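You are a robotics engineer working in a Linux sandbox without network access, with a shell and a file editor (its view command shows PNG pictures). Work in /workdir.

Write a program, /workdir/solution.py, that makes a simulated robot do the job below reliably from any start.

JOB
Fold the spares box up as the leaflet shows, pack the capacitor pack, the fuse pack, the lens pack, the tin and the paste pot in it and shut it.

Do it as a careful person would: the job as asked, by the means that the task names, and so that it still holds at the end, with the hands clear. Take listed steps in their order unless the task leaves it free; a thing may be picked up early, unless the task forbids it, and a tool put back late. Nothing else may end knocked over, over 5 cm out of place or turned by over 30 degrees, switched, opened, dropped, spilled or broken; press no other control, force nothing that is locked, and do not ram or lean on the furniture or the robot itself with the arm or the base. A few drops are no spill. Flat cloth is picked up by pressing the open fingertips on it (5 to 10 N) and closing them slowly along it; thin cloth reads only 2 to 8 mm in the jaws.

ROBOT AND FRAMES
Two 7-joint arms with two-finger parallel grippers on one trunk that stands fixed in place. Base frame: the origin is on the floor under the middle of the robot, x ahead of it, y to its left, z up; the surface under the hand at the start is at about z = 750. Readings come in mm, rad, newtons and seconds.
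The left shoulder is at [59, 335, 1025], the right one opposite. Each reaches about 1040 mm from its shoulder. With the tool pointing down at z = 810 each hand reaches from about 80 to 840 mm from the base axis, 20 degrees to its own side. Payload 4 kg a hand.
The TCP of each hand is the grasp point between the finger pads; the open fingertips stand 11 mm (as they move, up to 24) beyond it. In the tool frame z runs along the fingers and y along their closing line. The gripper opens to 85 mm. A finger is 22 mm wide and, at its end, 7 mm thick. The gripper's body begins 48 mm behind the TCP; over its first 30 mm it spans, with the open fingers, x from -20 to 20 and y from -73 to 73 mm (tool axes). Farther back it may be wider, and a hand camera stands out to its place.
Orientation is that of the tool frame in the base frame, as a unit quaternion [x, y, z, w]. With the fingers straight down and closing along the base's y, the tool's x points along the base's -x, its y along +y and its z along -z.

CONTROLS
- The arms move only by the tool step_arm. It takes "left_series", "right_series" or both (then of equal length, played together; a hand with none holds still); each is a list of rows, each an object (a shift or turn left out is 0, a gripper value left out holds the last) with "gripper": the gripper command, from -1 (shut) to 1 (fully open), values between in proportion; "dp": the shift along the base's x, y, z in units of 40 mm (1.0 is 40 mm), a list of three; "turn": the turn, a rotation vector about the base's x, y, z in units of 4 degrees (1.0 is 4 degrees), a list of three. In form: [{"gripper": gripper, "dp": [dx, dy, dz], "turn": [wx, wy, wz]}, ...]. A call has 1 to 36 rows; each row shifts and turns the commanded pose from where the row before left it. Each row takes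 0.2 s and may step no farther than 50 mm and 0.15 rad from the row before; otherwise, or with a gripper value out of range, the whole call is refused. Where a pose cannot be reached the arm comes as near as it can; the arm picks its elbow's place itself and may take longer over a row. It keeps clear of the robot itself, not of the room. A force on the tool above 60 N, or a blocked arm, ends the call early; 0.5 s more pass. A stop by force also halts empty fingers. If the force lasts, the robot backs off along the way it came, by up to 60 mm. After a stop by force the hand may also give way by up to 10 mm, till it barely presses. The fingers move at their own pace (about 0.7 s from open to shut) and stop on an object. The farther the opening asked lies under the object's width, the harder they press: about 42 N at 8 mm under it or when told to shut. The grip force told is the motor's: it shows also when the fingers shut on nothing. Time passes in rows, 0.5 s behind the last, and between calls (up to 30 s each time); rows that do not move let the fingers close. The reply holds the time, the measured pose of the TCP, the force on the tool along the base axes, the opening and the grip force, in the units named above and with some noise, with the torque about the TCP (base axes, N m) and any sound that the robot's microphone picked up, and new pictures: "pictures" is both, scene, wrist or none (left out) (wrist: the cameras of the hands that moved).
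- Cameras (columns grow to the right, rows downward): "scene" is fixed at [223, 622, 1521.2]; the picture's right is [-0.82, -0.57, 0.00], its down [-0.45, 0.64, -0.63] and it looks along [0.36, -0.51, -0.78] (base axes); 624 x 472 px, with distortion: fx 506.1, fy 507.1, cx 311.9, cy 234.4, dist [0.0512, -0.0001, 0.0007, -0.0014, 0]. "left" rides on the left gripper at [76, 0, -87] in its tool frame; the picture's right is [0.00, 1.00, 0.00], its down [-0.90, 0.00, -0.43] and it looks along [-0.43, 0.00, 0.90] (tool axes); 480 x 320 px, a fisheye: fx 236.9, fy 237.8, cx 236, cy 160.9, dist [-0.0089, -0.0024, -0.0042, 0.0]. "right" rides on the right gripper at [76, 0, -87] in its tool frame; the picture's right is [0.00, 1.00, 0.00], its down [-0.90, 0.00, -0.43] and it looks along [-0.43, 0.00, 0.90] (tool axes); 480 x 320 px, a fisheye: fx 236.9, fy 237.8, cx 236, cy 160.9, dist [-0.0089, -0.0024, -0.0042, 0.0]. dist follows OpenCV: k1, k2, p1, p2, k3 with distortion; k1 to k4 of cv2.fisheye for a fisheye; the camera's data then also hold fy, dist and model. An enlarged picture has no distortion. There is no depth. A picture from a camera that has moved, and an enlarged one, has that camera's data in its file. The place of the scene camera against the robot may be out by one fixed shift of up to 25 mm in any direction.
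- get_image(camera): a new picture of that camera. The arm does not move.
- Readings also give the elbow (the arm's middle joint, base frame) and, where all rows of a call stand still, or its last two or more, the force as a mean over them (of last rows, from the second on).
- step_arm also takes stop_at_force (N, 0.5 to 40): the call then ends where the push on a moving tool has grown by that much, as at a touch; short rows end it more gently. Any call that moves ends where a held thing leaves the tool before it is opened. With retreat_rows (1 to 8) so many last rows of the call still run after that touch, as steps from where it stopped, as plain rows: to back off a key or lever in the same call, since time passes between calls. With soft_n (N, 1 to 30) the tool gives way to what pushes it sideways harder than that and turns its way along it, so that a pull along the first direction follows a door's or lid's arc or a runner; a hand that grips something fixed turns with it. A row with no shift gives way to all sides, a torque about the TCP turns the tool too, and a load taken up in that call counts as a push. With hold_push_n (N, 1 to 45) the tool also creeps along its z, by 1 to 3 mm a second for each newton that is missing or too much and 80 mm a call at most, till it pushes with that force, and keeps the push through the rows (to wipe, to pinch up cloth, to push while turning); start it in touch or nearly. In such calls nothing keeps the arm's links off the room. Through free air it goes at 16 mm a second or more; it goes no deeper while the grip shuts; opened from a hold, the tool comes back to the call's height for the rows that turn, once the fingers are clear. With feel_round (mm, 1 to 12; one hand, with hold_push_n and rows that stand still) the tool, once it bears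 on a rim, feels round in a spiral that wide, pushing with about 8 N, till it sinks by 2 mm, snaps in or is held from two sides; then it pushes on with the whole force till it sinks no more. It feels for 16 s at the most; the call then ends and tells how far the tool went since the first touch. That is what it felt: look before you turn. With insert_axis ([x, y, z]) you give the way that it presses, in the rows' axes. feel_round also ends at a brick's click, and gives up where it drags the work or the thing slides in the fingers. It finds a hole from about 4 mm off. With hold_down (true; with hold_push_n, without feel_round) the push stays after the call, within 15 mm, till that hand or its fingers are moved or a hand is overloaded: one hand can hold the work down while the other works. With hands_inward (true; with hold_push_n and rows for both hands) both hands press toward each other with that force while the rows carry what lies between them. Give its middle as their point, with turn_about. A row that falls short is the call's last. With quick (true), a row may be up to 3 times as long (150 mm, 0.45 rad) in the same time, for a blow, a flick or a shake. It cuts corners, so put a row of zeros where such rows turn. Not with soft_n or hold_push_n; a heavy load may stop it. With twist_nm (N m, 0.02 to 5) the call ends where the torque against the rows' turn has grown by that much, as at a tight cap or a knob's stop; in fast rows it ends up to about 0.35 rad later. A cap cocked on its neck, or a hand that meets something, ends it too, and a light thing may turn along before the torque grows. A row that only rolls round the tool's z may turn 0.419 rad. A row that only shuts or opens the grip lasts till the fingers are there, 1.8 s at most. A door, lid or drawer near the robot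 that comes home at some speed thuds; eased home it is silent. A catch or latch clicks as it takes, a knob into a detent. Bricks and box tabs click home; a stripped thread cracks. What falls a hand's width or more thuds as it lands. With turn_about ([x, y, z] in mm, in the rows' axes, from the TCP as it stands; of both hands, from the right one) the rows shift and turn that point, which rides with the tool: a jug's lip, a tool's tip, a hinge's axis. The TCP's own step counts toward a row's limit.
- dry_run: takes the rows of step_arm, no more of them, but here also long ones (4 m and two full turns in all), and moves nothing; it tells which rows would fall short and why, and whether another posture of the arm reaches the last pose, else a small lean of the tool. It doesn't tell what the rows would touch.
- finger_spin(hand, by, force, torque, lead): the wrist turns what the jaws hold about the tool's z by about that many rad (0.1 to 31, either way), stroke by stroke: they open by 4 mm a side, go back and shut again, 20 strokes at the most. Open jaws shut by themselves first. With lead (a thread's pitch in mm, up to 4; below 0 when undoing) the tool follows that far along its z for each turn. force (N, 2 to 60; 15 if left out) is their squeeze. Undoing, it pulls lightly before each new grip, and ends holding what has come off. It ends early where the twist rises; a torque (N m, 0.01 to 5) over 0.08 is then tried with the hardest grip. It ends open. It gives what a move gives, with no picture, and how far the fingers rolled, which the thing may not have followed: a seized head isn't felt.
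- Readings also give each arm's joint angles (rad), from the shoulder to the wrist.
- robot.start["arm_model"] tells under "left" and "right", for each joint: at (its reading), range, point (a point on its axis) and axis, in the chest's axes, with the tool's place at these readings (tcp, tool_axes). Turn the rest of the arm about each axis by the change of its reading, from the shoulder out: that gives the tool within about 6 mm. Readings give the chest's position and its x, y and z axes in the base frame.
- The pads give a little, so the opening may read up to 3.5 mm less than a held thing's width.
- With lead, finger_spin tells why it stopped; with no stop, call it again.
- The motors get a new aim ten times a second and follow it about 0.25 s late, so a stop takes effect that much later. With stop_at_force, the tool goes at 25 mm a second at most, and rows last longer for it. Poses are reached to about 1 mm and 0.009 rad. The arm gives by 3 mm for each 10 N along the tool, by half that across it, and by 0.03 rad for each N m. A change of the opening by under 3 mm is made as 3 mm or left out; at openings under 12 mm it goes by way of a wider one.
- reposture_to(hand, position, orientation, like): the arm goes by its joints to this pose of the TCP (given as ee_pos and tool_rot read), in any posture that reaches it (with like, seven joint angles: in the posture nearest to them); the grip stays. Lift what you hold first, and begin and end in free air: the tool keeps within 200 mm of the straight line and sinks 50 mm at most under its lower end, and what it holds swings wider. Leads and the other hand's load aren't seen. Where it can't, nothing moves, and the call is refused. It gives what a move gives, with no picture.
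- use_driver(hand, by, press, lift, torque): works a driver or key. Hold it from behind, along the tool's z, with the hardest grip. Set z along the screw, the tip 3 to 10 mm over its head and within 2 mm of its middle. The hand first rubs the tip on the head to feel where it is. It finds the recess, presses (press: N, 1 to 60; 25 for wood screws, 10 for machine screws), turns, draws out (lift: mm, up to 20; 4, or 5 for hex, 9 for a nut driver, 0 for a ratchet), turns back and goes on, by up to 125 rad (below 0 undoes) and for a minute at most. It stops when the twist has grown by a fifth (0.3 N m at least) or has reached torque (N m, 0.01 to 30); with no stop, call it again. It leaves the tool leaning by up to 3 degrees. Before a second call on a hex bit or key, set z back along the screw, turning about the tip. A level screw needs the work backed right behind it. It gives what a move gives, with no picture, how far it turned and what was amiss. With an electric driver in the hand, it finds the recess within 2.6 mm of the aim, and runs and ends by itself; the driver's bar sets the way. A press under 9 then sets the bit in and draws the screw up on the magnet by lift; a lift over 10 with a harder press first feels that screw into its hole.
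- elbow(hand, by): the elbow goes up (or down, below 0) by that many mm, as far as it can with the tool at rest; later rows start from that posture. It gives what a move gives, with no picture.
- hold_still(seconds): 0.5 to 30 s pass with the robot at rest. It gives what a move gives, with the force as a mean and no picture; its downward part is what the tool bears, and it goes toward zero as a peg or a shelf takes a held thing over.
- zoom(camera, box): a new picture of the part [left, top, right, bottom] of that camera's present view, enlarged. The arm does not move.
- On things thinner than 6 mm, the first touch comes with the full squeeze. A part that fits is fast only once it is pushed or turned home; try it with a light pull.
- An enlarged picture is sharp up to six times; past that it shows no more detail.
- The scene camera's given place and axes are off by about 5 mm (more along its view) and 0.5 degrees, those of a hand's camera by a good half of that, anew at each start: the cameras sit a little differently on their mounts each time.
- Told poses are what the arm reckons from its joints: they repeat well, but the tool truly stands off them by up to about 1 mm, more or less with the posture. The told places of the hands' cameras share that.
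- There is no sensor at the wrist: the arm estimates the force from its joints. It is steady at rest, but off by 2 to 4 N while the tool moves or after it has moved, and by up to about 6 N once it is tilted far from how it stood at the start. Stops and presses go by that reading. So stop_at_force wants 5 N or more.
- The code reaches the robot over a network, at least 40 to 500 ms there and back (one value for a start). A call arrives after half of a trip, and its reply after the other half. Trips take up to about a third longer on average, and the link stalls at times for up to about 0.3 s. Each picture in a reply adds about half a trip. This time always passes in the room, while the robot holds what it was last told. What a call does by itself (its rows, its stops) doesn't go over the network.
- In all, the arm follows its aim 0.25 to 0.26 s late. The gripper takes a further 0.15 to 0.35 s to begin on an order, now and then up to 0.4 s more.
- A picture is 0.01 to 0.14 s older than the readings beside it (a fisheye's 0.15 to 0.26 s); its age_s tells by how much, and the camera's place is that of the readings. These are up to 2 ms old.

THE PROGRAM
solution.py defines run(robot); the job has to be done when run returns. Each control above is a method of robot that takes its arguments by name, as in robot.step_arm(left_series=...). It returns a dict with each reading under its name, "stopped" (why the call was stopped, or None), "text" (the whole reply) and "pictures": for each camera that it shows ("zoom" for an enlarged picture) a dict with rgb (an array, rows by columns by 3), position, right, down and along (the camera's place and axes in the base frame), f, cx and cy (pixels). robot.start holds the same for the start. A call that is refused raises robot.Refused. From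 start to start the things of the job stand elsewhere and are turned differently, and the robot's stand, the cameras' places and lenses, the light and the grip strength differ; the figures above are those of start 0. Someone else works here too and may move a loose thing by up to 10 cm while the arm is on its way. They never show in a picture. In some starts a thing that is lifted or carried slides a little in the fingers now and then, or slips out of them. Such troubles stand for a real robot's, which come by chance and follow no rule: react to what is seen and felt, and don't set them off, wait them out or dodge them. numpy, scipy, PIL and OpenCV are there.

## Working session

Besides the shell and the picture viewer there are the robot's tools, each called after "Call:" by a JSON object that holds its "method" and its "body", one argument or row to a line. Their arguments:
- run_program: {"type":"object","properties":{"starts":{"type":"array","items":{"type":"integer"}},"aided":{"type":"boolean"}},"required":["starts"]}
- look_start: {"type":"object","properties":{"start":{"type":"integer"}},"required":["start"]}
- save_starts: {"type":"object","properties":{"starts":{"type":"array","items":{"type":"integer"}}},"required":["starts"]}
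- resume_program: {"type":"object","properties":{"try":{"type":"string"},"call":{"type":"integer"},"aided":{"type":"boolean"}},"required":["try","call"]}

Start 0 reads:
time: 0.0
left_ee_pos: [486.3, 242.1, 1010.7]
left_tool_rot: [0.0, 1.0, 0.001, 0.0]
left_contact_force: [0.0, 0.0, 0.0]
left_wrist_torque: [0.0, 0.0, 0.0]
left_grip_width: 85.1
left_finger_force: 0.1
left_joint angles: [-0.154, 0.382, -0.508, 1.553, 0.192, 1.257, 2.758]
left_elbow: [210.9, 360.1, 1416.0]
right_ee_pos: [414.6, -199.0, 1077.3]
right_tool_rot: [0.0, 1.0, 0.001, 0.001]
right_contact_force: [0.0, 0.0, 0.0]
right_wrist_torque: [0.0, 0.0, 0.0]
right_grip_width: 85.1
right_finger_force: 0.1
right_joint angles: [-0.449, 0.314, -1.077, 1.555, 0.278, 1.436, 2.498]
right_elbow: [169.2, -392.1, 1427.0]
chest position: [-0.3, -0.0, 1024.8]
chest axes: [[1.0, 0.0, 0.0], [0.0, 1.0, 0.0], [0.0, 0.0, 1.0]]
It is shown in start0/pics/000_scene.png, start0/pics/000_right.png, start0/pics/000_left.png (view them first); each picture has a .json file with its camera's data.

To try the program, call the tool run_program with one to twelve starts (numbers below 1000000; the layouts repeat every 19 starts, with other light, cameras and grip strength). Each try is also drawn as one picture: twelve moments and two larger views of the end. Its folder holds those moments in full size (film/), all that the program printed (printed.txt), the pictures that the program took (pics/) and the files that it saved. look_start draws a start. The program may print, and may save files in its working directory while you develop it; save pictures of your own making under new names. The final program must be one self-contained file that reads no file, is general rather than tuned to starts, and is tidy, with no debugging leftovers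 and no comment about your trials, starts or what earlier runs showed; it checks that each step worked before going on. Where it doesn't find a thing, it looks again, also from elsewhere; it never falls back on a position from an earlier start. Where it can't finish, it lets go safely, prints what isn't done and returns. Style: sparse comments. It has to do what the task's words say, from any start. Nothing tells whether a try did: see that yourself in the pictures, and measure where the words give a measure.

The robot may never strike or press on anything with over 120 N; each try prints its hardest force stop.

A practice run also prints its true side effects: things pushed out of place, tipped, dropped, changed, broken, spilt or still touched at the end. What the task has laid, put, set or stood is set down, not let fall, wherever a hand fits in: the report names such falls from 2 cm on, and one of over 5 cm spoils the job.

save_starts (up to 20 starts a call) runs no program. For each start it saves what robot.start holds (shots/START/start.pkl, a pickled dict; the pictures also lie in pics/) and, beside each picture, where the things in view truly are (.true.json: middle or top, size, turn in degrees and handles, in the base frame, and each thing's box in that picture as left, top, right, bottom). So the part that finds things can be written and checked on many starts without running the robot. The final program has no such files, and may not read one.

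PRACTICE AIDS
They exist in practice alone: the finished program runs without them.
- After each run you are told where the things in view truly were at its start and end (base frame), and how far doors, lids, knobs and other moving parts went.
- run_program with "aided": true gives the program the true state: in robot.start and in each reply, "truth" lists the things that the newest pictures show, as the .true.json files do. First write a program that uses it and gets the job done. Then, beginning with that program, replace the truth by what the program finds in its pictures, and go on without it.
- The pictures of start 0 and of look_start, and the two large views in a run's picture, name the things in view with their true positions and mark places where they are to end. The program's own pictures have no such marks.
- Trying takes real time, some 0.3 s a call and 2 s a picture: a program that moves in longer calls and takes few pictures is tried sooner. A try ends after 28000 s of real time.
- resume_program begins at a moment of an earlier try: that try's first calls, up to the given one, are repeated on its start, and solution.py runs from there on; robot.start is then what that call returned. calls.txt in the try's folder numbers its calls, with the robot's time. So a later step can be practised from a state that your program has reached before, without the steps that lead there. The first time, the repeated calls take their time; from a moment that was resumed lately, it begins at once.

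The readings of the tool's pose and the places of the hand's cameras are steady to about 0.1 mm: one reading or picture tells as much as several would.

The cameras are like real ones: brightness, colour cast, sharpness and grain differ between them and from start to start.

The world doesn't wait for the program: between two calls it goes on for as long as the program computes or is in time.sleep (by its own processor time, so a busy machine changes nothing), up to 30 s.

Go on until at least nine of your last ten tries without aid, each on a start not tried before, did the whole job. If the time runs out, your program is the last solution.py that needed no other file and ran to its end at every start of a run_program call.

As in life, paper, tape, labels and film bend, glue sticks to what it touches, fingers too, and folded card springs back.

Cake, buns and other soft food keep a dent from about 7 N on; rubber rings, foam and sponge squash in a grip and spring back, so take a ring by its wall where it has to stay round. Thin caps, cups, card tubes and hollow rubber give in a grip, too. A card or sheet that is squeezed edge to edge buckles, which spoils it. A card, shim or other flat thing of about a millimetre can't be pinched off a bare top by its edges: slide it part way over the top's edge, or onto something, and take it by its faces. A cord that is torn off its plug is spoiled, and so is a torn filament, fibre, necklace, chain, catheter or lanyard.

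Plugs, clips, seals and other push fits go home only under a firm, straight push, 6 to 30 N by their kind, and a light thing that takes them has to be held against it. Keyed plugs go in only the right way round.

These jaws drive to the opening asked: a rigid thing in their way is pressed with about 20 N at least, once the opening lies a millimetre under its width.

```bash
cd /workdir; ls -laR . | head -50; cat start0/pics/*.json
```

```text
.:
total 16
drwxr-xr-x  4 agent agent 4096 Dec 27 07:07 .
drwxr-xr-x 22 root  root  4096 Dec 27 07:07 ..
drwxr-xr-x  2 agent agent 4096 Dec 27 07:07 pics
drwxr-xr-x  3 agent agent 4096 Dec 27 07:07 start0

./pics:
total 8
drwxr-xr-x 2 agent agent 4096 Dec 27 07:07 .
drwxr-xr-x 4 agent agent 4096 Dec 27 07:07 ..

./start0:
total 12
drwxr-xr-x 3 agent agent 4096 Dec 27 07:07 .
drwxr-xr-x 4 agent agent 4096 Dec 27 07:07 ..
drwxr-xr-x 2 agent agent 4096 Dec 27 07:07 pics

./start0/pics:
total 844
drwxr-xr-x 2 agent agent   4096 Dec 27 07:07 .
drwxr-xr-x 3 agent agent   4096 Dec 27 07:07 ..
-rw-r--r-- 1 agent agent    268 Jan  1  1970 000_left.json
-rw-r--r-- 1 agent agent 244242 Jan  1  1970 000_left.png
-rw-r--r-- 1 agent agent    269 Jan  1  1970 000_right.json
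-rw-r--r-- 1 agent agent 204766 Jan  1  1970 000_right.png
-rw-r--r-- 1 agent agent    276 Jan  1  1970 000_scene.json
-rw-r--r-- 1 agent agent 390116 Jan  1  1970 000_scene.png
{"position": [409.8, 241.8, 1096.7], "right": [-0.0027, 1.0, -0.001], "down": [0.9025, 0.0028, 0.4307], "along": [0.4307, 0.0002, -0.9025], "f": 236.9, "cx": 236.0, "cy": 160.9, "fy": 237.8, "dist": [-0.0089, -0.0024, -0.0042, 0.0], "model": "fisheye", "age_s": 0.211}{"position": [338.1, -200.6, 1164.2], "right": [-0.0021, 1.0, -0.0003], "down": [0.9015, 0.002, 0.4327], "along": [0.4327, 0.0007, -0.9015], "f": 236.9, "cx": 236.0, "cy": 160.9, "fy": 237.8, "dist": [-0.0089, -0.0024, -0.0042, 0.0], "model": "fisheye", "age_s": 0.157}{"position": [223.0, 622.0, 1521.2], "right": [-0.8203, -0.5719, 0.0], "down": [-0.4453, 0.6387, -0.6276], "along": [0.3589, -0.5148, -0.7786], "f": 506.1, "cx": 311.9, "cy": 234.4, "fy": 507.1, "dist": [0.0512, -0.0001, 0.0007, -0.0014, 0], "model": "radial", "age_s": 0.043}
```

View /workdir/start0/pics/000_scene.png

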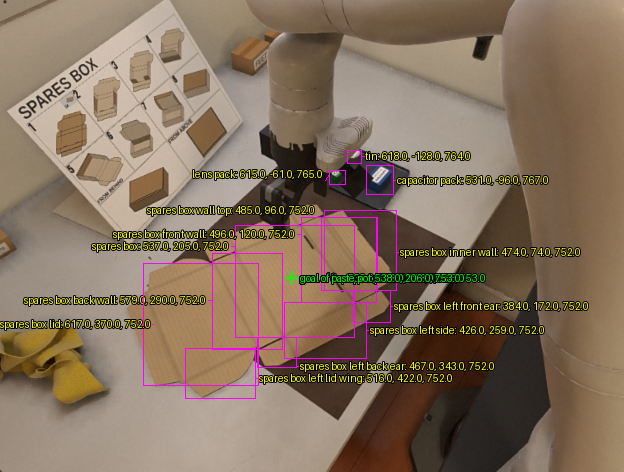

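View /workdir/start0/pics/000_right.png

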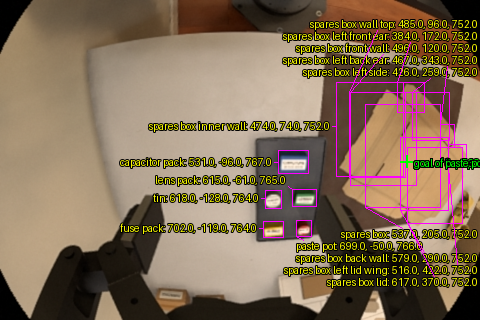

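View /workdir/start0/pics/000_left.png

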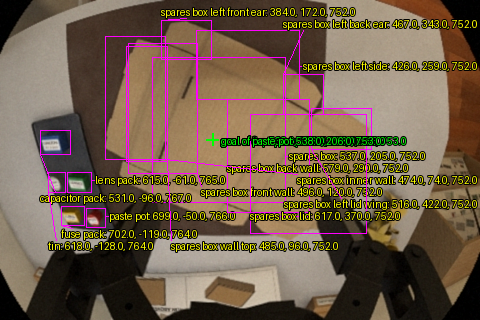

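Call:
{"method": "save_starts", "body": {
  "starts": [0,1,2,3,4,5,6,7,8,9,10,11,12,13,14,15,16,17,18]
}}

```text
shots/0: start.pkl, pics/000_scene.true.json, pics/000_right.true.json, pics/000_left.true.json
shots/1: start.pkl, pics/000_scene.true.json, pics/000_right.true.json, pics/000_left.true.json
shots/2: start.pkl, pics/000_scene.true.json, pics/000_right.true.json, pics/000_left.true.json
shots/3: start.pkl, pics/000_scene.true.json, pics/000_right.true.json, pics/000_left.true.json
shots/4: start.pkl, pics/000_scene.true.json, pics/000_right.true.json, pics/000_left.true.json
shots/5: start.pkl, pics/000_scene.true.json, pics/000_right.true.json, pics/000_left.true.json
shots/6: start.pkl, pics/000_scene.true.json, pics/000_right.true.json, pics/000_left.true.json
shots/7: start.pkl, pics/000_scene.true.json, pics/000_right.true.json, pics/000_left.true.json
shots/8: start.pkl, pics/000_scene.true.json, pics/000_right.true.json, pics/000_left.true.json
shots/9: start.pkl, pics/000_scene.true.json, pics/000_right.true.json, pics/000_left.true.json
shots/10: start.pkl, pics/000_scene.true.json, pics/000_right.true.json, pics/000_left.true.json
shots/11: start.pkl, pics/000_scene.true.json, pics/000_right.true.json, pics/000_left.true.json
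shots/12: start.pkl, pics/000_scene.true.json, pics/000_right.true.json, pics/000_left.true.json
shots/13: start.pkl, pics/000_scene.true.json, pics/000_right.true.json, pics/000_left.true.json
shots/14: start.pkl, pics/000_scene.true.json, pics/000_right.true.json, pics/000_left.true.json
shots/15: start.pkl, pics/000_scene.true.json, pics/000_right.true.json, pics/000_left.true.json
shots/16: start.pkl, pics/000_scene.true.json, pics/000_right.true.json, pics/000_left.true.json
shots/17: start.pkl, pics/000_scene.true.json, pics/000_right.true.json, pics/000_left.true.json
shots/18: start.pkl, pics/000_scene.true.json, pics/000_right.true.json, pics/000_left.true.json
```

```bash
cd /workdir; nproc; free -g; python3 -c "import cv2, scipy, numpy; print(cv2.__version__, scipy.__version__, numpy.__version__)"; pip list 2>/dev/null | head -80
```

```text
2
               total        used        free      shared  buff/cache   available
Mem:               3           0           3           0           0           3
Swap:              0           0           0
4.12.0 1.16.1 2.3.5
```

```bash
cd /workdir; ls -R shots/0; for c in scene left right; do cat shots/0/pics/000_$c.true.json; echo; done; python3 -c "
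import pickle
d=pickle.load(open('shots/0/start.pkl','rb'))
for k,v in d.items():
    if k!='pictures': print(k,':',v)
for k,v in d['pictures'].items(): print(k,{a:(b if a!='rgb' else b.shape) for a,b in v.items()})
"
```

```text
shots/0:
pics
start.pkl

shots/0/pics:
000_left.json
000_left.png
000_left.true.json
000_right.json
000_right.png
000_right.true.json
000_scene.json
000_scene.png
000_scene.true.json
{"time_s": 0.0, "things": [{"name": "spares box", "centre": [537.0, 205.0, 752.0], "size": [203.0, 143.0, 3.0], "yaw": -26.0, "tilt": 0, "foot_top_z": [750.0, 753.0], "box": [235, 225, 354, 337]}, {"name": "capacitor pack", "centre": [531.0, -96.0, 767.0], "size": [52.0, 34.0, 26.0], "yaw": 90.0, "tilt": 0, "foot_top_z": [754.0, 780.0], "box": [366, 165, 393, 194]}, {"name": "spares box inside", "top": [538.0, 206.0, 753.0], "size": [176.0, 106.0], "yaw": -26.0}, {"name": "fuse pack", "centre": [702.0, -119.0, 764.0], "size": [42.0, 26.0, 20.0], "yaw": 97.0, "tilt": 0, "foot_top_z": [754.0, 774.0]}, {"name": "lens pack", "centre": [615.0, -61.0, 765.0], "size": [40.0, 28.0, 22.0], "yaw": 88.0, "tilt": 0, "foot_top_z": [754.0, 776.0], "box": [329, 170, 345, 184]}, {"name": "tin", "centre": [618.0, -128.0, 764.0], "size": [34.0, 34.0, 20.0], "yaw": 99.0, "tilt": 0, "foot_top_z": [754.0, 774.0], "box": [347, 150, 361, 163]}, {"name": "paste pot", "centre": [699.0, -50.0, 766.0], "size": [30.0, 30.0, 24.0], "yaw": 99.0, "tilt": 0, "foot_top_z": [754.0, 778.0]}, {"name": "spares box left side", "centre": [426.0, 259.0, 752.0], "moves": "turns", "axis": [0.44, 0.9, 0.0], "pivot": [446.0, 249.0, 752.0], "now": 0.0, "shut_open": [90.0, 0.0], "box": [284, 302, 366, 358]}, {"name": "spares box left back ear", "centre": [467.0, 343.0, 752.0], "handles": [[483.0, 356.0, 752.0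]], "moves": "turns", "axis": [0.9, -0.44, 0.0], "pivot": [455.0, 320.0, 752.0], "now": 0.0, "shut_open": [90.0, 0.0], "box": [257, 337, 296, 367]}, {"name": "spares box back wall", "centre": [579.0, 290.0, 752.0], "moves": "turns", "axis": [0.9, -0.44, 0.0], "pivot": [569.0, 269.0, 752.0], "now": -0.0, "shut_open": [90.0, 0.0], "box": [212, 253, 282, 349]}, {"name": "spares box front wall", "centre": [496.0, 120.0, 752.0], "moves": "turns", "axis": [-0.9, 0.44, 0.0], "pivot": [506.0, 140.0, 752.0], "now": -0.0, "shut_open": [90.0, 0.0], "box": [301, 217, 376, 302]}, {"name": "spares box left front ear", "centre": [384.0, 172.0, 752.0], "handles": [[382.0, 148.0, 752.0]], "moves": "turns", "axis": [-0.9, 0.44, 0.0], "pivot": [395.0, 198.0, 752.0], "now": 0.0, "shut_open": [90.0, 0.0], "box": [353, 290, 390, 322]}, {"name": "spares box wall top", "centre": [485.0, 96.0, 752.0], "moves": "turns", "axis": [-0.9, 0.44, 0.0], "pivot": [487.0, 100.0, 752.0], "now": 0.0, "shut_open": [90.0, 0.0], "box": [321, 217, 377, 290]}, {"name": "spares box inner wall", "centre": [474.0, 74.0, 752.0], "handles": [[468.0, 61.0, 752.0]], "moves": "turns", "axis": [-0.9, 0.44, 0.0], "pivot": [484.0, 94.0, 752.0], "now": 0.0, "shut_open": [90.0, 0.0], "box": [324, 210, 396, 290]}, {"name": "spares box left lid wing", "centre": [516.0, 422.0, 752.0], "handles": [[509.0, 436.0, 752.0]], "moves": "turns", "axis": [0.44, 0.9, 0.0], "pivot": [530.0, 412.0, 752.0], "now": 0.0, "shut_open": [90.0, 0.0], "box": [185, 348, 255, 398]}, {"name": "spares box lid", "centre": [617.0, 370.0, 752.0], "moves": "turns", "axis": [0.9, -0.44, 0.0], "pivot": [588.0, 310.0, 752.0], "now": -0.0, "shut_open": [90.0, 0.0], "box": [143, 263, 258, 385]}]}
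{"time_s": 0.0, "things": [{"name": "spares box", "centre": [537.0, 205.0, 752.0], "size": [203.0, 143.0, 3.0], "yaw": -26.0, "tilt": 0, "foot_top_z": [750.0, 753.0], "box": [152, 57, 285, 202]}, {"name": "capacitor pack", "centre": [531.0, -96.0, 767.0], "size": [52.0, 34.0, 26.0], "yaw": 90.0, "tilt": 0, "foot_top_z": [754.0, 780.0], "box": [40, 130, 70, 154]}, {"name": "spares box inside", "top": [538.0, 206.0, 753.0], "size": [176.0, 106.0], "yaw": -26.0}, {"name": "fuse pack", "centre": [702.0, -119.0, 764.0], "size": [42.0, 26.0, 20.0], "yaw": 97.0, "tilt": 0, "foot_top_z": [754.0, 774.0], "box": [61, 206, 84, 225]}, {"name": "lens pack", "centre": [615.0, -61.0, 765.0], "size": [40.0, 28.0, 22.0], "yaw": 88.0, "tilt": 0, "foot_top_z": [754.0, 776.0], "box": [67, 172, 91, 192]}, {"name": "tin", "centre": [618.0, -128.0, 764.0], "size": [34.0, 34.0, 20.0], "yaw": 99.0, "tilt": 0, "foot_top_z": [754.0, 774.0], "box": [48, 172, 65, 192]}, {"name": "paste pot", "centre": [699.0, -50.0, 766.0], "size": [30.0, 30.0, 24.0], "yaw": 99.0, "tilt": 0, "foot_top_z": [754.0, 778.0], "box": [86, 208, 105, 227]}, {"name": "spares box left side", "centre": [426.0, 259.0, 752.0], "moves": "turns", "axis": [0.44, 0.9, 0.0], "pivot": [446.0, 249.0, 752.0], "now": 0.0, "shut_open": [90.0, 0.0], "box": [196, 30, 299, 99]}, {"name": "spares box left back ear", "centre": [467.0, 343.0, 752.0], "handles": [[483.0, 356.0, 752.0]], "moves": "turns", "axis": [0.9, -0.44, 0.0], "pivot": [455.0, 320.0, 752.0], "now": 0.0, "shut_open": [90.0, 0.0], "box": [283, 74, 323, 114]}, {"name": "spares box back wall", "centre": [579.0, 290.0, 752.0], "moves": "turns", "axis": [0.9, -0.44, 0.0], "pivot": [569.0, 269.0, 752.0], "now": -0.0, "shut_open": [90.0, 0.0], "box": [227, 99, 309, 212]}, {"name": "spares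 box front wall", "centre": [496.0, 120.0, 752.0], "moves": "turns", "axis": [-0.9, 0.44, 0.0], "pivot": [506.0, 140.0, 752.0], "now": -0.0, "shut_open": [90.0, 0.0], "box": [128, 43, 197, 173]}, {"name": "spares box left front ear", "centre": [384.0, 172.0, 752.0], "handles": [[382.0, 148.0, 752.0]], "moves": "turns", "axis": [-0.9, 0.44, 0.0], "pivot": [395.0, 198.0, 752.0], "now": 0.0, "shut_open": [90.0, 0.0], "box": [161, 20, 211, 59]}, {"name": "spares box wall top", "centre": [485.0, 96.0, 752.0], "moves": "turns", "axis": [-0.9, 0.44, 0.0], "pivot": [487.0, 100.0, 752.0], "now": 0.0, "shut_open": [90.0, 0.0], "box": [126, 46, 167, 161]}, {"name": "spares box inner wall", "centre": [474.0, 74.0, 752.0], "handles": [[468.0, 61.0, 752.0]], "moves": "turns", "axis": [-0.9, 0.44, 0.0], "pivot": [484.0, 94.0, 752.0], "now": 0.0, "shut_open": [90.0, 0.0], "box": [105, 36, 165, 159]}, {"name": "spares box left lid wing", "centre": [516.0, 422.0, 752.0], "handles": [[509.0, 436.0, 752.0]], "moves": "turns", "axis": [0.44, 0.9, 0.0], "pivot": [530.0, 412.0, 752.0], "now": 0.0, "shut_open": [90.0, 0.0], "box": [311, 108, 371, 149]}, {"name": "spares box lid", "centre": [617.0, 370.0, 752.0], "moves": "turns", "axis": [0.9, -0.44, 0.0], "pivot": [588.0, 310.0, 752.0], "now": -0.0, "shut_open": [90.0, 0.0], "box": [250, 114, 366, 233]}]}
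{"time_s": 0.0, "things": [{"name": "spares box", "centre": [537.0, 205.0, 752.0], "size": [203.0, 143.0, 3.0], "yaw": -26.0, "tilt": 0, "foot_top_z": [750.0, 753.0], "box": [365, 104, 440, 207]}, {"name": "capacitor pack", "centre": [531.0, -96.0, 767.0], "size": [52.0, 34.0, 26.0], "yaw": 90.0, "tilt": 0, "foot_top_z": [754.0, 780.0], "box": [278, 150, 308, 173]}, {"name": "spares box inside", "top": [538.0, 206.0, 753.0], "size": [176.0, 106.0], "yaw": -26.0}, {"name": "fuse pack", "centre": [702.0, -119.0, 764.0], "size": [42.0, 26.0, 20.0], "yaw": 97.0, "tilt": 0, "foot_top_z": [754.0, 774.0], "box": [263, 221, 283, 237]}, {"name": "lens pack", "centre": [615.0, -61.0, 765.0], "size": [40.0, 28.0, 22.0], "yaw": 88.0, "tilt": 0, "foot_top_z": [754.0, 776.0], "box": [292, 189, 316, 206]}, {"name": "tin", "centre": [618.0, -128.0, 764.0], "size": [34.0, 34.0, 20.0], "yaw": 99.0, "tilt": 0, "foot_top_z": [754.0, 774.0], "box": [265, 190, 281, 208]}, {"name": "paste pot", "centre": [699.0, -50.0, 766.0], "size": [30.0, 30.0, 24.0], "yaw": 99.0, "tilt": 0, "foot_top_z": [754.0, 778.0], "box": [296, 220, 311, 236]}, {"name": "spares box left side", "centre": [426.0, 259.0, 752.0], "moves": "turns", "axis": [0.44, 0.9, 0.0], "pivot": [446.0, 249.0, 752.0], "now": 0.0, "shut_open": [90.0, 0.0], "box": [412, 92, 449, 140]}, {"name": "spares box left back ear", "centre": [467.0, 343.0, 752.0], "handles": [[483.0, 356.0, 752.0]], "moves": "turns", "axis": [0.9, -0.44, 0.0], "pivot": [455.0, 320.0, 752.0], "now": 0.0, "shut_open": [90.0, 0.0], "box": [440, 124, 454, 147]}, {"name": "spares box back wall", "centre": [579.0, 290.0, 752.0], "moves": "turns", "axis": [0.9, -0.44, 0.0], "pivot": [569.0, 269.0, 752.0], "now": -0.0, "shut_open": [90.0, 0.0], "box": [400, 137, 448, 210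]}, {"name": "spares box front wall", "centre": [496.0, 120.0, 752.0], "moves": "turns", "axis": [-0.9, 0.44, 0.0], "pivot": [506.0, 140.0, 752.0], "now": -0.0, "shut_open": [90.0, 0.0], "box": [350, 92, 416, 185]}, {"name": "spares box left front ear", "centre": [384.0, 172.0, 752.0], "handles": [[382.0, 148.0, 752.0]], "moves": "turns", "axis": [-0.9, 0.44, 0.0], "pivot": [395.0, 198.0, 752.0], "now": 0.0, "shut_open": [90.0, 0.0], "box": [397, 82, 424, 112]}, {"name": "spares box wall top", "centre": [485.0, 96.0, 752.0], "moves": "turns", "axis": [-0.9, 0.44, 0.0], "pivot": [487.0, 100.0, 752.0], "now": 0.0, "shut_open": [90.0, 0.0], "box": [349, 92, 405, 177]}, {"name": "spares box inner wall", "centre": [474.0, 74.0, 752.0], "handles": [[468.0, 61.0, 752.0]], "moves": "turns", "axis": [-0.9, 0.44, 0.0], "pivot": [484.0, 94.0, 752.0], "now": 0.0, "shut_open": [90.0, 0.0], "box": [336, 82, 403, 176]}, {"name": "spares box left lid wing", "centre": [516.0, 422.0, 752.0], "handles": [[509.0, 436.0, 752.0]], "moves": "turns", "axis": [0.44, 0.9, 0.0], "pivot": [530.0, 412.0, 752.0], "now": 0.0, "shut_open": [90.0, 0.0], "box": [448, 144, 466, 167]}, {"name": "spares box lid", "centre": [617.0, 370.0, 752.0], "moves": "turns", "axis": [0.9, -0.44, 0.0], "pivot": [588.0, 310.0, 752.0], "now": -0.0, "shut_open": [90.0, 0.0], "box": [407, 147, 462, 223]}]}
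stopped : None
text : time: 0.0
left_ee_pos: [486.3, 242.1, 1010.7]
left_tool_rot: [0.0, 1.0, 0.001, 0.0]
left_contact_force: [0.0, 0.0, 0.0]
left_wrist_torque: [0.0, 0.0, 0.0]
left_grip_width: 85.1
left_finger_force: 0.1
left_joint angles: [-0.154, 0.382, -0.508, 1.553, 0.192, 1.257, 2.758]
left_elbow: [210.9, 360.1, 1416.0]
right_ee_pos: [414.6, -199.0, 1077.3]
right_tool_rot: [0.0, 1.0, 0.001, 0.001]
right_contact_force: [0.0, 0.0, 0.0]
right_wrist_torque: [0.0, 0.0, 0.0]
right_grip_width: 85.1
right_finger_force: 0.1
right_joint angles: [-0.449, 0.314, -1.077, 1.555, 0.278, 1.436, 2.498]
right_elbow: [169.2, -392.1, 1427.0]
chest position: [-0.3, -0.0, 1024.8]
chest axes: [[1.0, 0.0, 0.0], [0.0, 1.0, 0.0], [0.0, 0.0, 1.0]]
time : 0.0
left_ee_pos : [486.3, 242.1, 1010.7]
left_tool_rot : [0.0, 1.0, 0.001, 0.0]
left_contact_force : [0.0, 0.0, 0.0]
left_wrist_torque : [0.0, 0.0, 0.0]
left_grip_width : 85.1
left_finger_force : 0.1
left_joint angles : [-0.154, 0.382, -0.508, 1.553, 0.192, 1.257, 2.758]
left_elbow : [210.9, 360.1, 1416.0]
right_ee_pos : [414.6, -199.0, 1077.3]
right_tool_rot : [0.0, 1.0, 0.001, 0.001]
right_contact_force : [0.0, 0.0, 0.0]
right_wrist_torque : [0.0, 0.0, 0.0]
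right_grip_width : 85.1
right_finger_force : 0.1
right_joint angles : [-0.449, 0.314, -1.077, 1.555, 0.278, 1.436, 2.498]
right_elbow : [169.2, -392.1, 1427.0]
chest position : [-0.3, -0.0, 1024.8]
chest axes : [[1.0, 0.0, 0.0], [0.0, 1.0, 0.0], [0.0, 0.0, 1.0]]
arm_model : {'left': {'at': [-0.15411, 0.38188, -0.50824, 1.55352, 0.19286, 1.25716, 2.75745], 'range': [[-3.05433, 3.05433], [-2.19911, 2.19911], [-3.05433, 3.05433], [0.03491, 2.53073], [-3.05433, 3.05433], [-2.04204, 2.04204], [-3.05433, 3.05433]], 'point': [[60.0, 330.0, -128.4], [59.2, 335.3, 0.0], [135.7, 353.6, 195.2], [211.2, 359.7, 391.6], [393.0, 279.7, 328.3], [486.4, 241.9, 295.5], [486.2, 241.9, 128.0]], 'axis': [[0.0, 0.0, -1.0], [-0.1534, 0.9882, 0.0], [0.3683, 0.0572, 0.9279], [0.3122, 0.9325, -0.1814], [0.882, -0.3554, -0.3095], [0.3741, 0.9274, 0.0009], [-0.0006, 0.0012, -1.0]], 'slides': [False, False, False, False, False, False, False], 'tcp': [486.1, 242.1, -14.0], 'tool_axes': [[-1.0, -0.0007, 0.0006], [-0.0007, 1.0, 0.0012], [-0.0006, 0.0012, -1.0]]}, 'right': {'at': [-0.44925, 0.31433, -1.07687, 1.55561, 0.27716, 1.43571, 2.49757], 'range': [[-3.05433, 3.05433], [-2.19911, 2.19911], [-3.05433, 3.05433], [0.03491, 2.53073], [-3.05433, 3.05433], [-2.04204, 2.04204], [-3.05433, 3.05433]], 'point': [[60.0, -330.0, -128.4], [57.7, -334.8, 0.0], [113.5, -368.8, 200.1], [168.6, -392.0, 401.9], [330.3, -262.9, 376.1], [414.1, -199.7, 362.1], [414.3, -199.2, 194.6]], 'axis': [[0.0, 0.0, 1.0], [0.4343, 0.9008, 0.0], [-0.2785, 0.1343, -0.951], [-0.5484, 0.7907, 0.2722], [-0.7926, -0.5952, 0.1321], [-0.6004, 0.7997, 0.0009], [-0.0015, -0.0023, 1.0]], 'slides': [False, False, False, False, False, False, False], 'tcp': [414.5, -198.9, 52.6], 'tool_axes': [[-1.0, 0.0, -0.0015], [0.0, 1.0, 0.0023], [0.0015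, 0.0023, -1.0]]}}
scene {'position': array([ 223. ,  622. , 1521.2]), 'right': array([-0.8203, -0.5719,  0.    ]), 'down': array([-0.4453,  0.6387, -0.6276]), 'along': array([ 0.3589, -0.5148, -0.7786]), 'f': 506.1, 'cx': 311.9, 'cy': 234.4, 'fy': 507.1, 'dist': array([ 0.0512, -0.0001,  0.0007, -0.0014,  0.    ]), 'model': 'radial', 'age_s': 0.043, 'rgb': (472, 624, 3)}
right {'position': array([ 338.1, -200.6, 1164.2]), 'right': array([-2.1e-03,  1.0e+00, -3.0e-04]), 'down': array([0.9015, 0.002 , 0.4327]), 'along': array([ 4.327e-01,  7.000e-04, -9.015e-01]), 'f': 236.9, 'cx': 236.0, 'cy': 160.9, 'fy': 237.8, 'dist': array([-0.0089, -0.0024, -0.0042,  0.    ]), 'model': 'fisheye', 'age_s': 0.157, 'rgb': (320, 480, 3)}
left {'position': array([ 409.8,  241.8, 1096.7]), 'right': array([-0.0027,  1.    , -0.001 ]), 'down': array([0.9025, 0.0028, 0.4307]), 'along': array([ 4.307e-01,  2.000e-04, -9.025e-01]), 'f': 236.9, 'cx': 236.0, 'cy': 160.9, 'fy': 237.8, 'dist': array([-0.0089, -0.0024, -0.0042,  0.    ]), 'model': 'fisheye', 'age_s': 0.211, 'rgb': (320, 480, 3)}
```

```bash
cd /workdir; mkdir -p tmp; cat > tmp/mont.py <<'E'
import pickle, numpy as np, cv2
ims=[]
for s in range(19):
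    d=pickle.load(open(f'shots/{s}/start.pkl','rb'))
    im=d['pictures']['scene']['rgb'][...,::-1].copy()
    cv2.putText(im,str(s),(5,30),0,1,(0,0,255),2)
    ims.append(im)
ims.append(ims[0]*0);ims.append(ims[0]*0)
for k in range(0,19,6):
    part=(ims[k:k+6]+[ims[0]*0]*6)[:6]
    cv2.imwrite(f'tmp/m{k}.png',np.vstack([np.hstack(part[:3]),np.hstack(part[3:])]))
import json
for s in range(19):
    d=pickle.load(open(f'shots/{s}/start.pkl','rb'))
    th={}
    for c in ['scene','left','right']:
        for t in json.load(open(f'shots/{s}/pics/000_{c}.true.json'))['things']: th[t['name']]=t
    print(s, d['left_ee_pos'], d['right_ee_pos'], d['chest position'], d['pictures']['scene']['position'])
    for n,t in th.items():
        if 'size' in t: print('    ',n,t.get('centre',t.get('top')),t['size'],t['yaw'])
E
python3 tmp/mont.py
```

```text
0 [486.3, 242.1, 1010.7] [414.6, -199.0, 1077.3] [-0.3, -0.0, 1024.8] [ 223.   622.  1521.2]
     spares box [537.0, 205.0, 752.0] [203.0, 143.0, 3.0] -26.0
     capacitor pack [531.0, -96.0, 767.0] [52.0, 34.0, 26.0] 90.0
     spares box inside [538.0, 206.0, 753.0] [176.0, 106.0] -26.0
     fuse pack [702.0, -119.0, 764.0] [42.0, 26.0, 20.0] 97.0
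     lens pack [615.0, -61.0, 765.0] [40.0, 28.0, 22.0] 88.0
     tin [618.0, -128.0, 764.0] [34.0, 34.0, 20.0] 99.0
     paste pot [699.0, -50.0, 766.0] [30.0, 30.0, 24.0] 99.0
1 [376.1, -4.7, 1011.8] [459.6, -426.4, 1081.1] [0.2, 0.2, 1024.6] [ 409.5  544.9 1518.2]
     spares box [515.0, 3.0, 752.0] [203.0, 143.0, 3.0] 12.0
     capacitor pack [471.0, -404.0, 767.0] [52.0, 34.0, 26.0] 168.0
     spares box inside [515.0, 5.0, 753.0] [176.0, 106.0] 12.0
     fuse pack [528.0, -241.0, 764.0] [42.0, 26.0, 20.0] 175.0
     lens pack [454.0, -315.0, 765.0] [40.0, 28.0, 22.0] 166.0
     tin [520.0, -326.0, 764.0] [34.0, 34.0, 20.0] 177.0
     paste pot [460.0, -230.0, 766.0] [30.0, 30.0, 24.0] 177.0
2 [543.1, 22.2, 1080.0] [470.2, -415.3, 1036.6] [0.1, -0.0, 1024.9] [ 244.4  612.6 1319.9]
     spares box [338.0, 40.0, 752.0] [203.0, 143.0, 3.0] -99.0
     capacitor pack [492.0, -219.0, 767.0] [52.0, 34.0, 26.0] -62.0
     spares box inside [340.0, 40.0, 753.0] [176.0, 106.0] -99.0
     fuse pack [330.0, -279.0, 764.0] [42.0, 26.0, 20.0] -55.0
     lens pack [435.0, -289.0, 765.0] [40.0, 28.0, 22.0] -64.0
     tin [401.0, -232.0, 764.0] [34.0, 34.0, 20.0] -53.0
     paste pot [365.0, -339.0, 766.0] [30.0, 30.0, 24.0] -53.0
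     black parts tray [419.0, -263.0, 755.0] [140.0, 260.0, 10.0] -59.0
     leaflet [833.0, -111.0, 883.0] [420.0, 193.0, 265.0] -97.0
3 [537.6, 79.8, 999.3] [507.9, -370.4, 1048.6] [0.0, 0.1, 1024.9] [ 449.2  679.  1516.4]
     spares box [343.0, 129.0, 752.0] [203.0, 143.0, 3.0] -94.0
     capacitor pack [403.0, -184.0, 767.0] [52.0, 34.0, 26.0] 104.0
     spares box inside [344.0, 129.0, 753.0] [176.0, 106.0] -94.0
     fuse pack [575.0, -163.0, 764.0] [42.0, 26.0, 20.0] 111.0
     lens pack [475.0, -129.0, 765.0] [40.0, 28.0, 22.0] 102.0
     tin [495.0, -193.0, 764.0] [34.0, 34.0, 20.0] 113.0
     paste pot [554.0, -97.0, 766.0] [30.0, 30.0, 24.0] 113.0
     leaflet [825.0, 142.0, 883.0] [420.0, 193.0, 265.0] -109.0
4 [520.4, 159.5, 1005.3] [455.4, -296.6, 1073.5] [-0.1, -0.1, 1024.6] [ -81.8 1317.8 1745.6]
     spares box [565.0, 217.0, 752.0] [203.0, 143.0, 3.0] -49.0
     capacitor pack [625.0, -63.0, 767.0] [52.0, 34.0, 26.0] -16.0
     spares box inside [566.0, 219.0, 753.0] [176.0, 106.0] -49.0
     fuse pack [555.0, -221.0, 764.0] [42.0, 26.0, 20.0] -9.0
     lens pack [635.0, -153.0, 765.0] [40.0, 28.0, 22.0] -18.0
     tin [570.0, -137.0, 764.0] [34.0, 34.0, 20.0] -7.0
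     paste pot [622.0, -237.0, 766.0] [30.0, 30.0, 24.0] -7.0
5 [500.0, 213.0, 1014.7] [426.3, -172.7, 1059.5] [0.0, 0.0, 1024.9] [ 271.4  802.1 1378.5]
     spares box [378.0, 228.0, 752.0] [203.0, 143.0, 3.0] -83.0
     capacitor pack [455.0, -95.0, 767.0] [52.0, 34.0, 26.0] 54.0
     spares box inside [380.0, 228.0, 753.0] [176.0, 106.0] -83.0
     fuse pack [581.0, -213.0, 764.0] [42.0, 26.0, 20.0] 61.0
     lens pack [543.0, -115.0, 765.0] [40.0, 28.0, 22.0] 52.0
     tin [506.0, -171.0, 764.0] [34.0, 34.0, 20.0] 63.0
     paste pot [618.0, -155.0, 766.0] [30.0, 30.0, 24.0] 63.0
     black parts tray [526.0, -141.0, 755.0] [140.0, 260.0, 10.0] 57.0
6 [497.2, 220.2, 1003.3] [491.9, -230.2, 1012.3] [-0.1, 0.1, 1024.9] [ 376.6  809.9 1394.1]
     spares box [476.0, 196.0, 752.0] [203.0, 143.0, 3.0] -31.0
     capacitor pack [591.0, -153.0, 767.0] [52.0, 34.0, 26.0] -105.0
     spares box inside [477.0, 197.0, 753.0] [176.0, 106.0] -31.0
     fuse pack [431.0, -89.0, 764.0] [42.0, 26.0, 20.0] -98.0
     lens pack [502.0, -166.0, 765.0] [40.0, 28.0, 22.0] -107.0
     tin [515.0, -101.0, 764.0] [34.0, 34.0, 20.0] -96.0
     paste pot [417.0, -156.0, 766.0] [30.0, 30.0, 24.0] -96.0
     black parts tray [508.0, -136.0, 755.0] [140.0, 260.0, 10.0] -102.0
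7 [524.4, 143.4, 1010.3] [500.3, -212.5, 996.9] [0.0, 0.1, 1024.7] [ 311.7  715.8 1404.4]
     spares box [541.0, 219.0, 752.0] [203.0, 143.0, 3.0] -67.0
     capacitor pack [548.0, -220.0, 767.0] [52.0, 34.0, 26.0] 122.0
     spares box inside [542.0, 220.0, 753.0] [176.0, 106.0] -67.0
     fuse pack [705.0, -146.0, 764.0] [42.0, 26.0, 20.0] 129.0
     lens pack [600.0, -145.0, 765.0] [40.0, 28.0, 22.0] 120.0
     tin [639.0, -200.0, 764.0] [34.0, 34.0, 20.0] 131.0
     paste pot [665.0, -90.0, 766.0] [30.0, 30.0, 24.0] 131.0
     black parts tray [618.0, -170.0, 755.0] [140.0, 260.0, 10.0] 125.0
8 [474.4, 264.9, 1061.0] [510.8, -184.5, 994.8] [0.1, 0.0, 1024.8] [ 339.3  637.5 1449.4]
     spares box [543.0, 195.0, 752.0] [203.0, 143.0, 3.0] -102.0
     capacitor pack [461.0, -104.0, 767.0] [52.0, 34.0, 26.0] 93.0
     spares box inside [545.0, 195.0, 753.0] [176.0, 106.0] -102.0
     fuse pack [634.0, -116.0, 764.0] [42.0, 26.0, 20.0] 100.0
     lens pack [542.0, -63.0, 765.0] [40.0, 28.0, 22.0] 91.0
     tin [550.0, -130.0, 764.0] [34.0, 34.0, 20.0] 102.0
     paste pot [626.0, -47.0, 766.0] [30.0, 30.0, 24.0] 102.0
     black parts tray [546.0, -94.0, 755.0] [140.0, 260.0, 10.0] 96.0
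9 [372.8, 48.4, 1031.4] [498.1, -395.1, 1032.3] [0.2, 0.2, 1024.8] [-148.7 1059.2 2107.6]
     spares box [425.0, 140.0, 752.0] [203.0, 143.0, 3.0] -33.0
     capacitor pack [446.0, -188.0, 767.0] [52.0, 34.0, 26.0] -65.0
     spares box inside [426.0, 142.0, 753.0] [176.0, 106.0] -33.0
     fuse pack [281.0, -240.0, 764.0] [42.0, 26.0, 20.0] -58.0
     lens pack [386.0, -255.0, 765.0] [40.0, 28.0, 22.0] -67.0
     tin [354.0, -196.0, 764.0] [34.0, 34.0, 20.0] -56.0
     paste pot [314.0, -301.0, 766.0] [30.0, 30.0, 24.0] -56.0
     black parts tray [371.0, -227.0, 755.0] [140.0, 260.0, 10.0] -62.0
10 [529.4, 123.2, 1016.1] [494.8, -225.3, 1056.8] [0.2, 0.2, 1024.9] [ 267.1  824.1 1703.5]
     spares box [509.0, 153.0, 752.0] [203.0, 143.0, 3.0] -91.0
     capacitor pack [701.0, -226.0, 767.0] [52.0, 34.0, 26.0] -133.0
     spares box inside [511.0, 153.0, 753.0] [176.0, 106.0] -91.0
     fuse pack [591.0, -93.0, 764.0] [42.0, 26.0, 20.0] -126.0
     lens pack [616.0, -195.0, 765.0] [40.0, 28.0, 22.0] -135.0
     tin [659.0, -144.0, 764.0] [34.0, 34.0, 20.0] -124.0
     paste pot [546.0, -145.0, 766.0] [30.0, 30.0, 24.0] -124.0
11 [421.5, 183.1, 1086.7] [493.7, -227.0, 991.7] [-0.0, -0.1, 1024.7] [ 284.6  -76.2 1762.3]
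     spares box [546.0, 248.0, 752.0] [203.0, 143.0, 3.0] 14.0
     capacitor pack [478.0, -234.0, 767.0] [52.0, 34.0, 26.0] -176.0
     spares box inside [546.0, 250.0, 753.0] [176.0, 106.0] 14.0
     fuse pack [489.0, -62.0, 764.0] [42.0, 26.0, 20.0] -169.0
     lens pack [438.0, -153.0, 765.0] [40.0, 28.0, 22.0] -178.0
     tin [504.0, -146.0, 764.0] [34.0, 34.0, 20.0] -167.0
     paste pot [421.0, -70.0, 766.0] [30.0, 30.0, 24.0] -167.0
     black parts tray [468.0, -150.0, 755.0] [140.0, 260.0, 10.0] -173.0
12 [451.7, 80.7, 1057.0] [464.5, -282.3, 1053.0] [-0.0, -0.2, 1024.8] [ 265.2  639.4 1350.3]
     spares box [528.0, 169.0, 752.0] [203.0, 143.0, 3.0] 108.0
     capacitor pack [535.0, -265.0, 767.0] [52.0, 34.0, 26.0] 172.0
     spares box inside [527.0, 169.0, 753.0] [176.0, 106.0] 108.0
     fuse pack [580.0, -98.0, 764.0] [42.0, 26.0, 20.0] 179.0
     lens pack [511.0, -177.0, 765.0] [40.0, 28.0, 22.0] 170.0
     tin [578.0, -183.0, 764.0] [34.0, 34.0, 20.0] -179.0
     paste pot [512.0, -92.0, 766.0] [30.0, 30.0, 24.0] -179.0
     black parts tray [542.0, -180.0, 755.0] [140.0, 260.0, 10.0] 175.0
13 [499.8, 212.2, 1027.4] [424.1, -176.2, 1088.6] [0.1, 0.1, 1024.6] [ 208.4  810.8 1377.4]
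     spares box [453.0, 224.0, 752.0] [203.0, 143.0, 3.0] -14.0
     capacitor pack [484.0, -84.0, 767.0] [52.0, 34.0, 26.0] 8.0
     spares box inside [453.0, 226.0, 753.0] [176.0, 106.0] -14.0
     fuse pack [487.0, -257.0, 764.0] [42.0, 26.0, 20.0] 15.0
     lens pack [531.0, -162.0, 765.0] [40.0, 28.0, 22.0] 6.0
     tin [465.0, -175.0, 764.0] [34.0, 34.0, 20.0] 17.0
     paste pot [555.0, -244.0, 766.0] [30.0, 30.0, 24.0] 17.0
14 [452.6, 83.2, 1080.5] [456.8, -295.0, 1093.2] [0.0, -0.0, 1024.8] [ 102.5  860.2 1575.6]
     spares box [571.0, 53.0, 752.0] [203.0, 143.0, 3.0] -42.0
     capacitor pack [595.0, -361.0, 767.0] [52.0, 34.0, 26.0] -159.0
     spares box inside [572.0, 54.0, 753.0] [176.0, 106.0] -42.0
     fuse pack [553.0, -194.0, 764.0] [42.0, 26.0, 20.0] -152.0
     lens pack [532.0, -297.0, 765.0] [40.0, 28.0, 22.0] -161.0
     tin [593.0, -269.0, 764.0] [34.0, 34.0, 20.0] -150.0
     paste pot [491.0, -222.0, 766.0] [30.0, 30.0, 24.0] -150.0
     black parts tray [560.0, -284.0, 755.0] [140.0, 260.0, 10.0] -156.0
15 [498.4, 217.0, 1003.3] [499.1, -216.2, 1033.6] [0.1, 0.0, 1024.8] [ 316.2  647.1 1501.4]
     spares box [499.0, 174.0, 752.0] [203.0, 143.0, 3.0] -70.0
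     capacitor pack [608.0, -70.0, 767.0] [52.0, 34.0, 26.0] -59.0
     spares box inside [501.0, 174.0, 753.0] [176.0, 106.0] -70.0
     fuse pack [450.0, -140.0, 764.0] [42.0, 26.0, 20.0] -52.0
     lens pack [555.0, -143.0, 765.0] [40.0, 28.0, 22.0] -61.0
     tin [518.0, -88.0, 764.0] [34.0, 34.0, 20.0] -50.0
     paste pot [489.0, -197.0, 766.0] [30.0, 30.0, 24.0] -50.0
     black parts tray [538.0, -118.0, 755.0] [140.0, 260.0, 10.0] -56.0
16 [454.6, 69.6, 1086.1] [531.8, -332.0, 1011.9] [0.1, 0.2, 1024.8] [ 250.6  521.5 1360. ]
     spares box [497.0, 25.0, 752.0] [203.0, 143.0, 3.0] -90.0
     capacitor pack [548.0, -224.0, 767.0] [52.0, 34.0, 26.0] 77.0
     spares box inside [499.0, 25.0, 753.0] [176.0, 106.0] -90.0
     fuse pack [711.0, -282.0, 764.0] [42.0, 26.0, 20.0] 84.0
     lens pack [637.0, -207.0, 765.0] [40.0, 28.0, 22.0] 75.0
     tin [626.0, -273.0, 764.0] [34.0, 34.0, 20.0] 86.0
     paste pot [722.0, -214.0, 766.0] [30.0, 30.0, 24.0] 86.0
     black parts tray [632.0, -238.0, 755.0] [140.0, 260.0, 10.0] 80.0
17 [525.9, 136.9, 1008.9] [542.8, -471.7, 1027.2] [0.1, 0.1, 1024.7] [ 356.6 1092.6 1910.7]
     spares box [582.0, 21.0, 752.0] [203.0, 143.0, 3.0] -68.0
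     capacitor pack [538.0, -246.0, 767.0] [52.0, 34.0, 26.0] 87.0
     spares box inside [583.0, 22.0, 753.0] [176.0, 106.0] -68.0
     fuse pack [708.0, -276.0, 764.0] [42.0, 26.0, 20.0] 94.0
     lens pack [623.0, -215.0, 765.0] [40.0, 28.0, 22.0] 85.0
     tin [623.0, -282.0, 764.0] [34.0, 34.0, 20.0] 96.0
     paste pot [708.0, -207.0, 766.0] [30.0, 30.0, 24.0] 96.0
18 [454.1, 71.9, 1025.1] [436.2, -375.4, 1081.4] [-0.1, 0.1, 1024.7] [-102.4 1248.3 1840.9]
     spares box [534.0, 122.0, 752.0] [203.0, 143.0, 3.0] 28.0
     capacitor pack [502.0, -171.0, 767.0] [52.0, 34.0, 26.0] 12.0
     spares box inside [533.0, 123.0, 753.0] [176.0, 106.0] 28.0
     fuse pack [516.0, -343.0, 764.0] [42.0, 26.0, 20.0] 19.0
     lens pack [554.0, -245.0, 765.0] [40.0, 28.0, 22.0] 10.0
     tin [489.0, -262.0, 764.0] [34.0, 34.0, 20.0] 21.0
     paste pot [583.0, -325.0, 766.0] [30.0, 30.0, 24.0] 21.0
```

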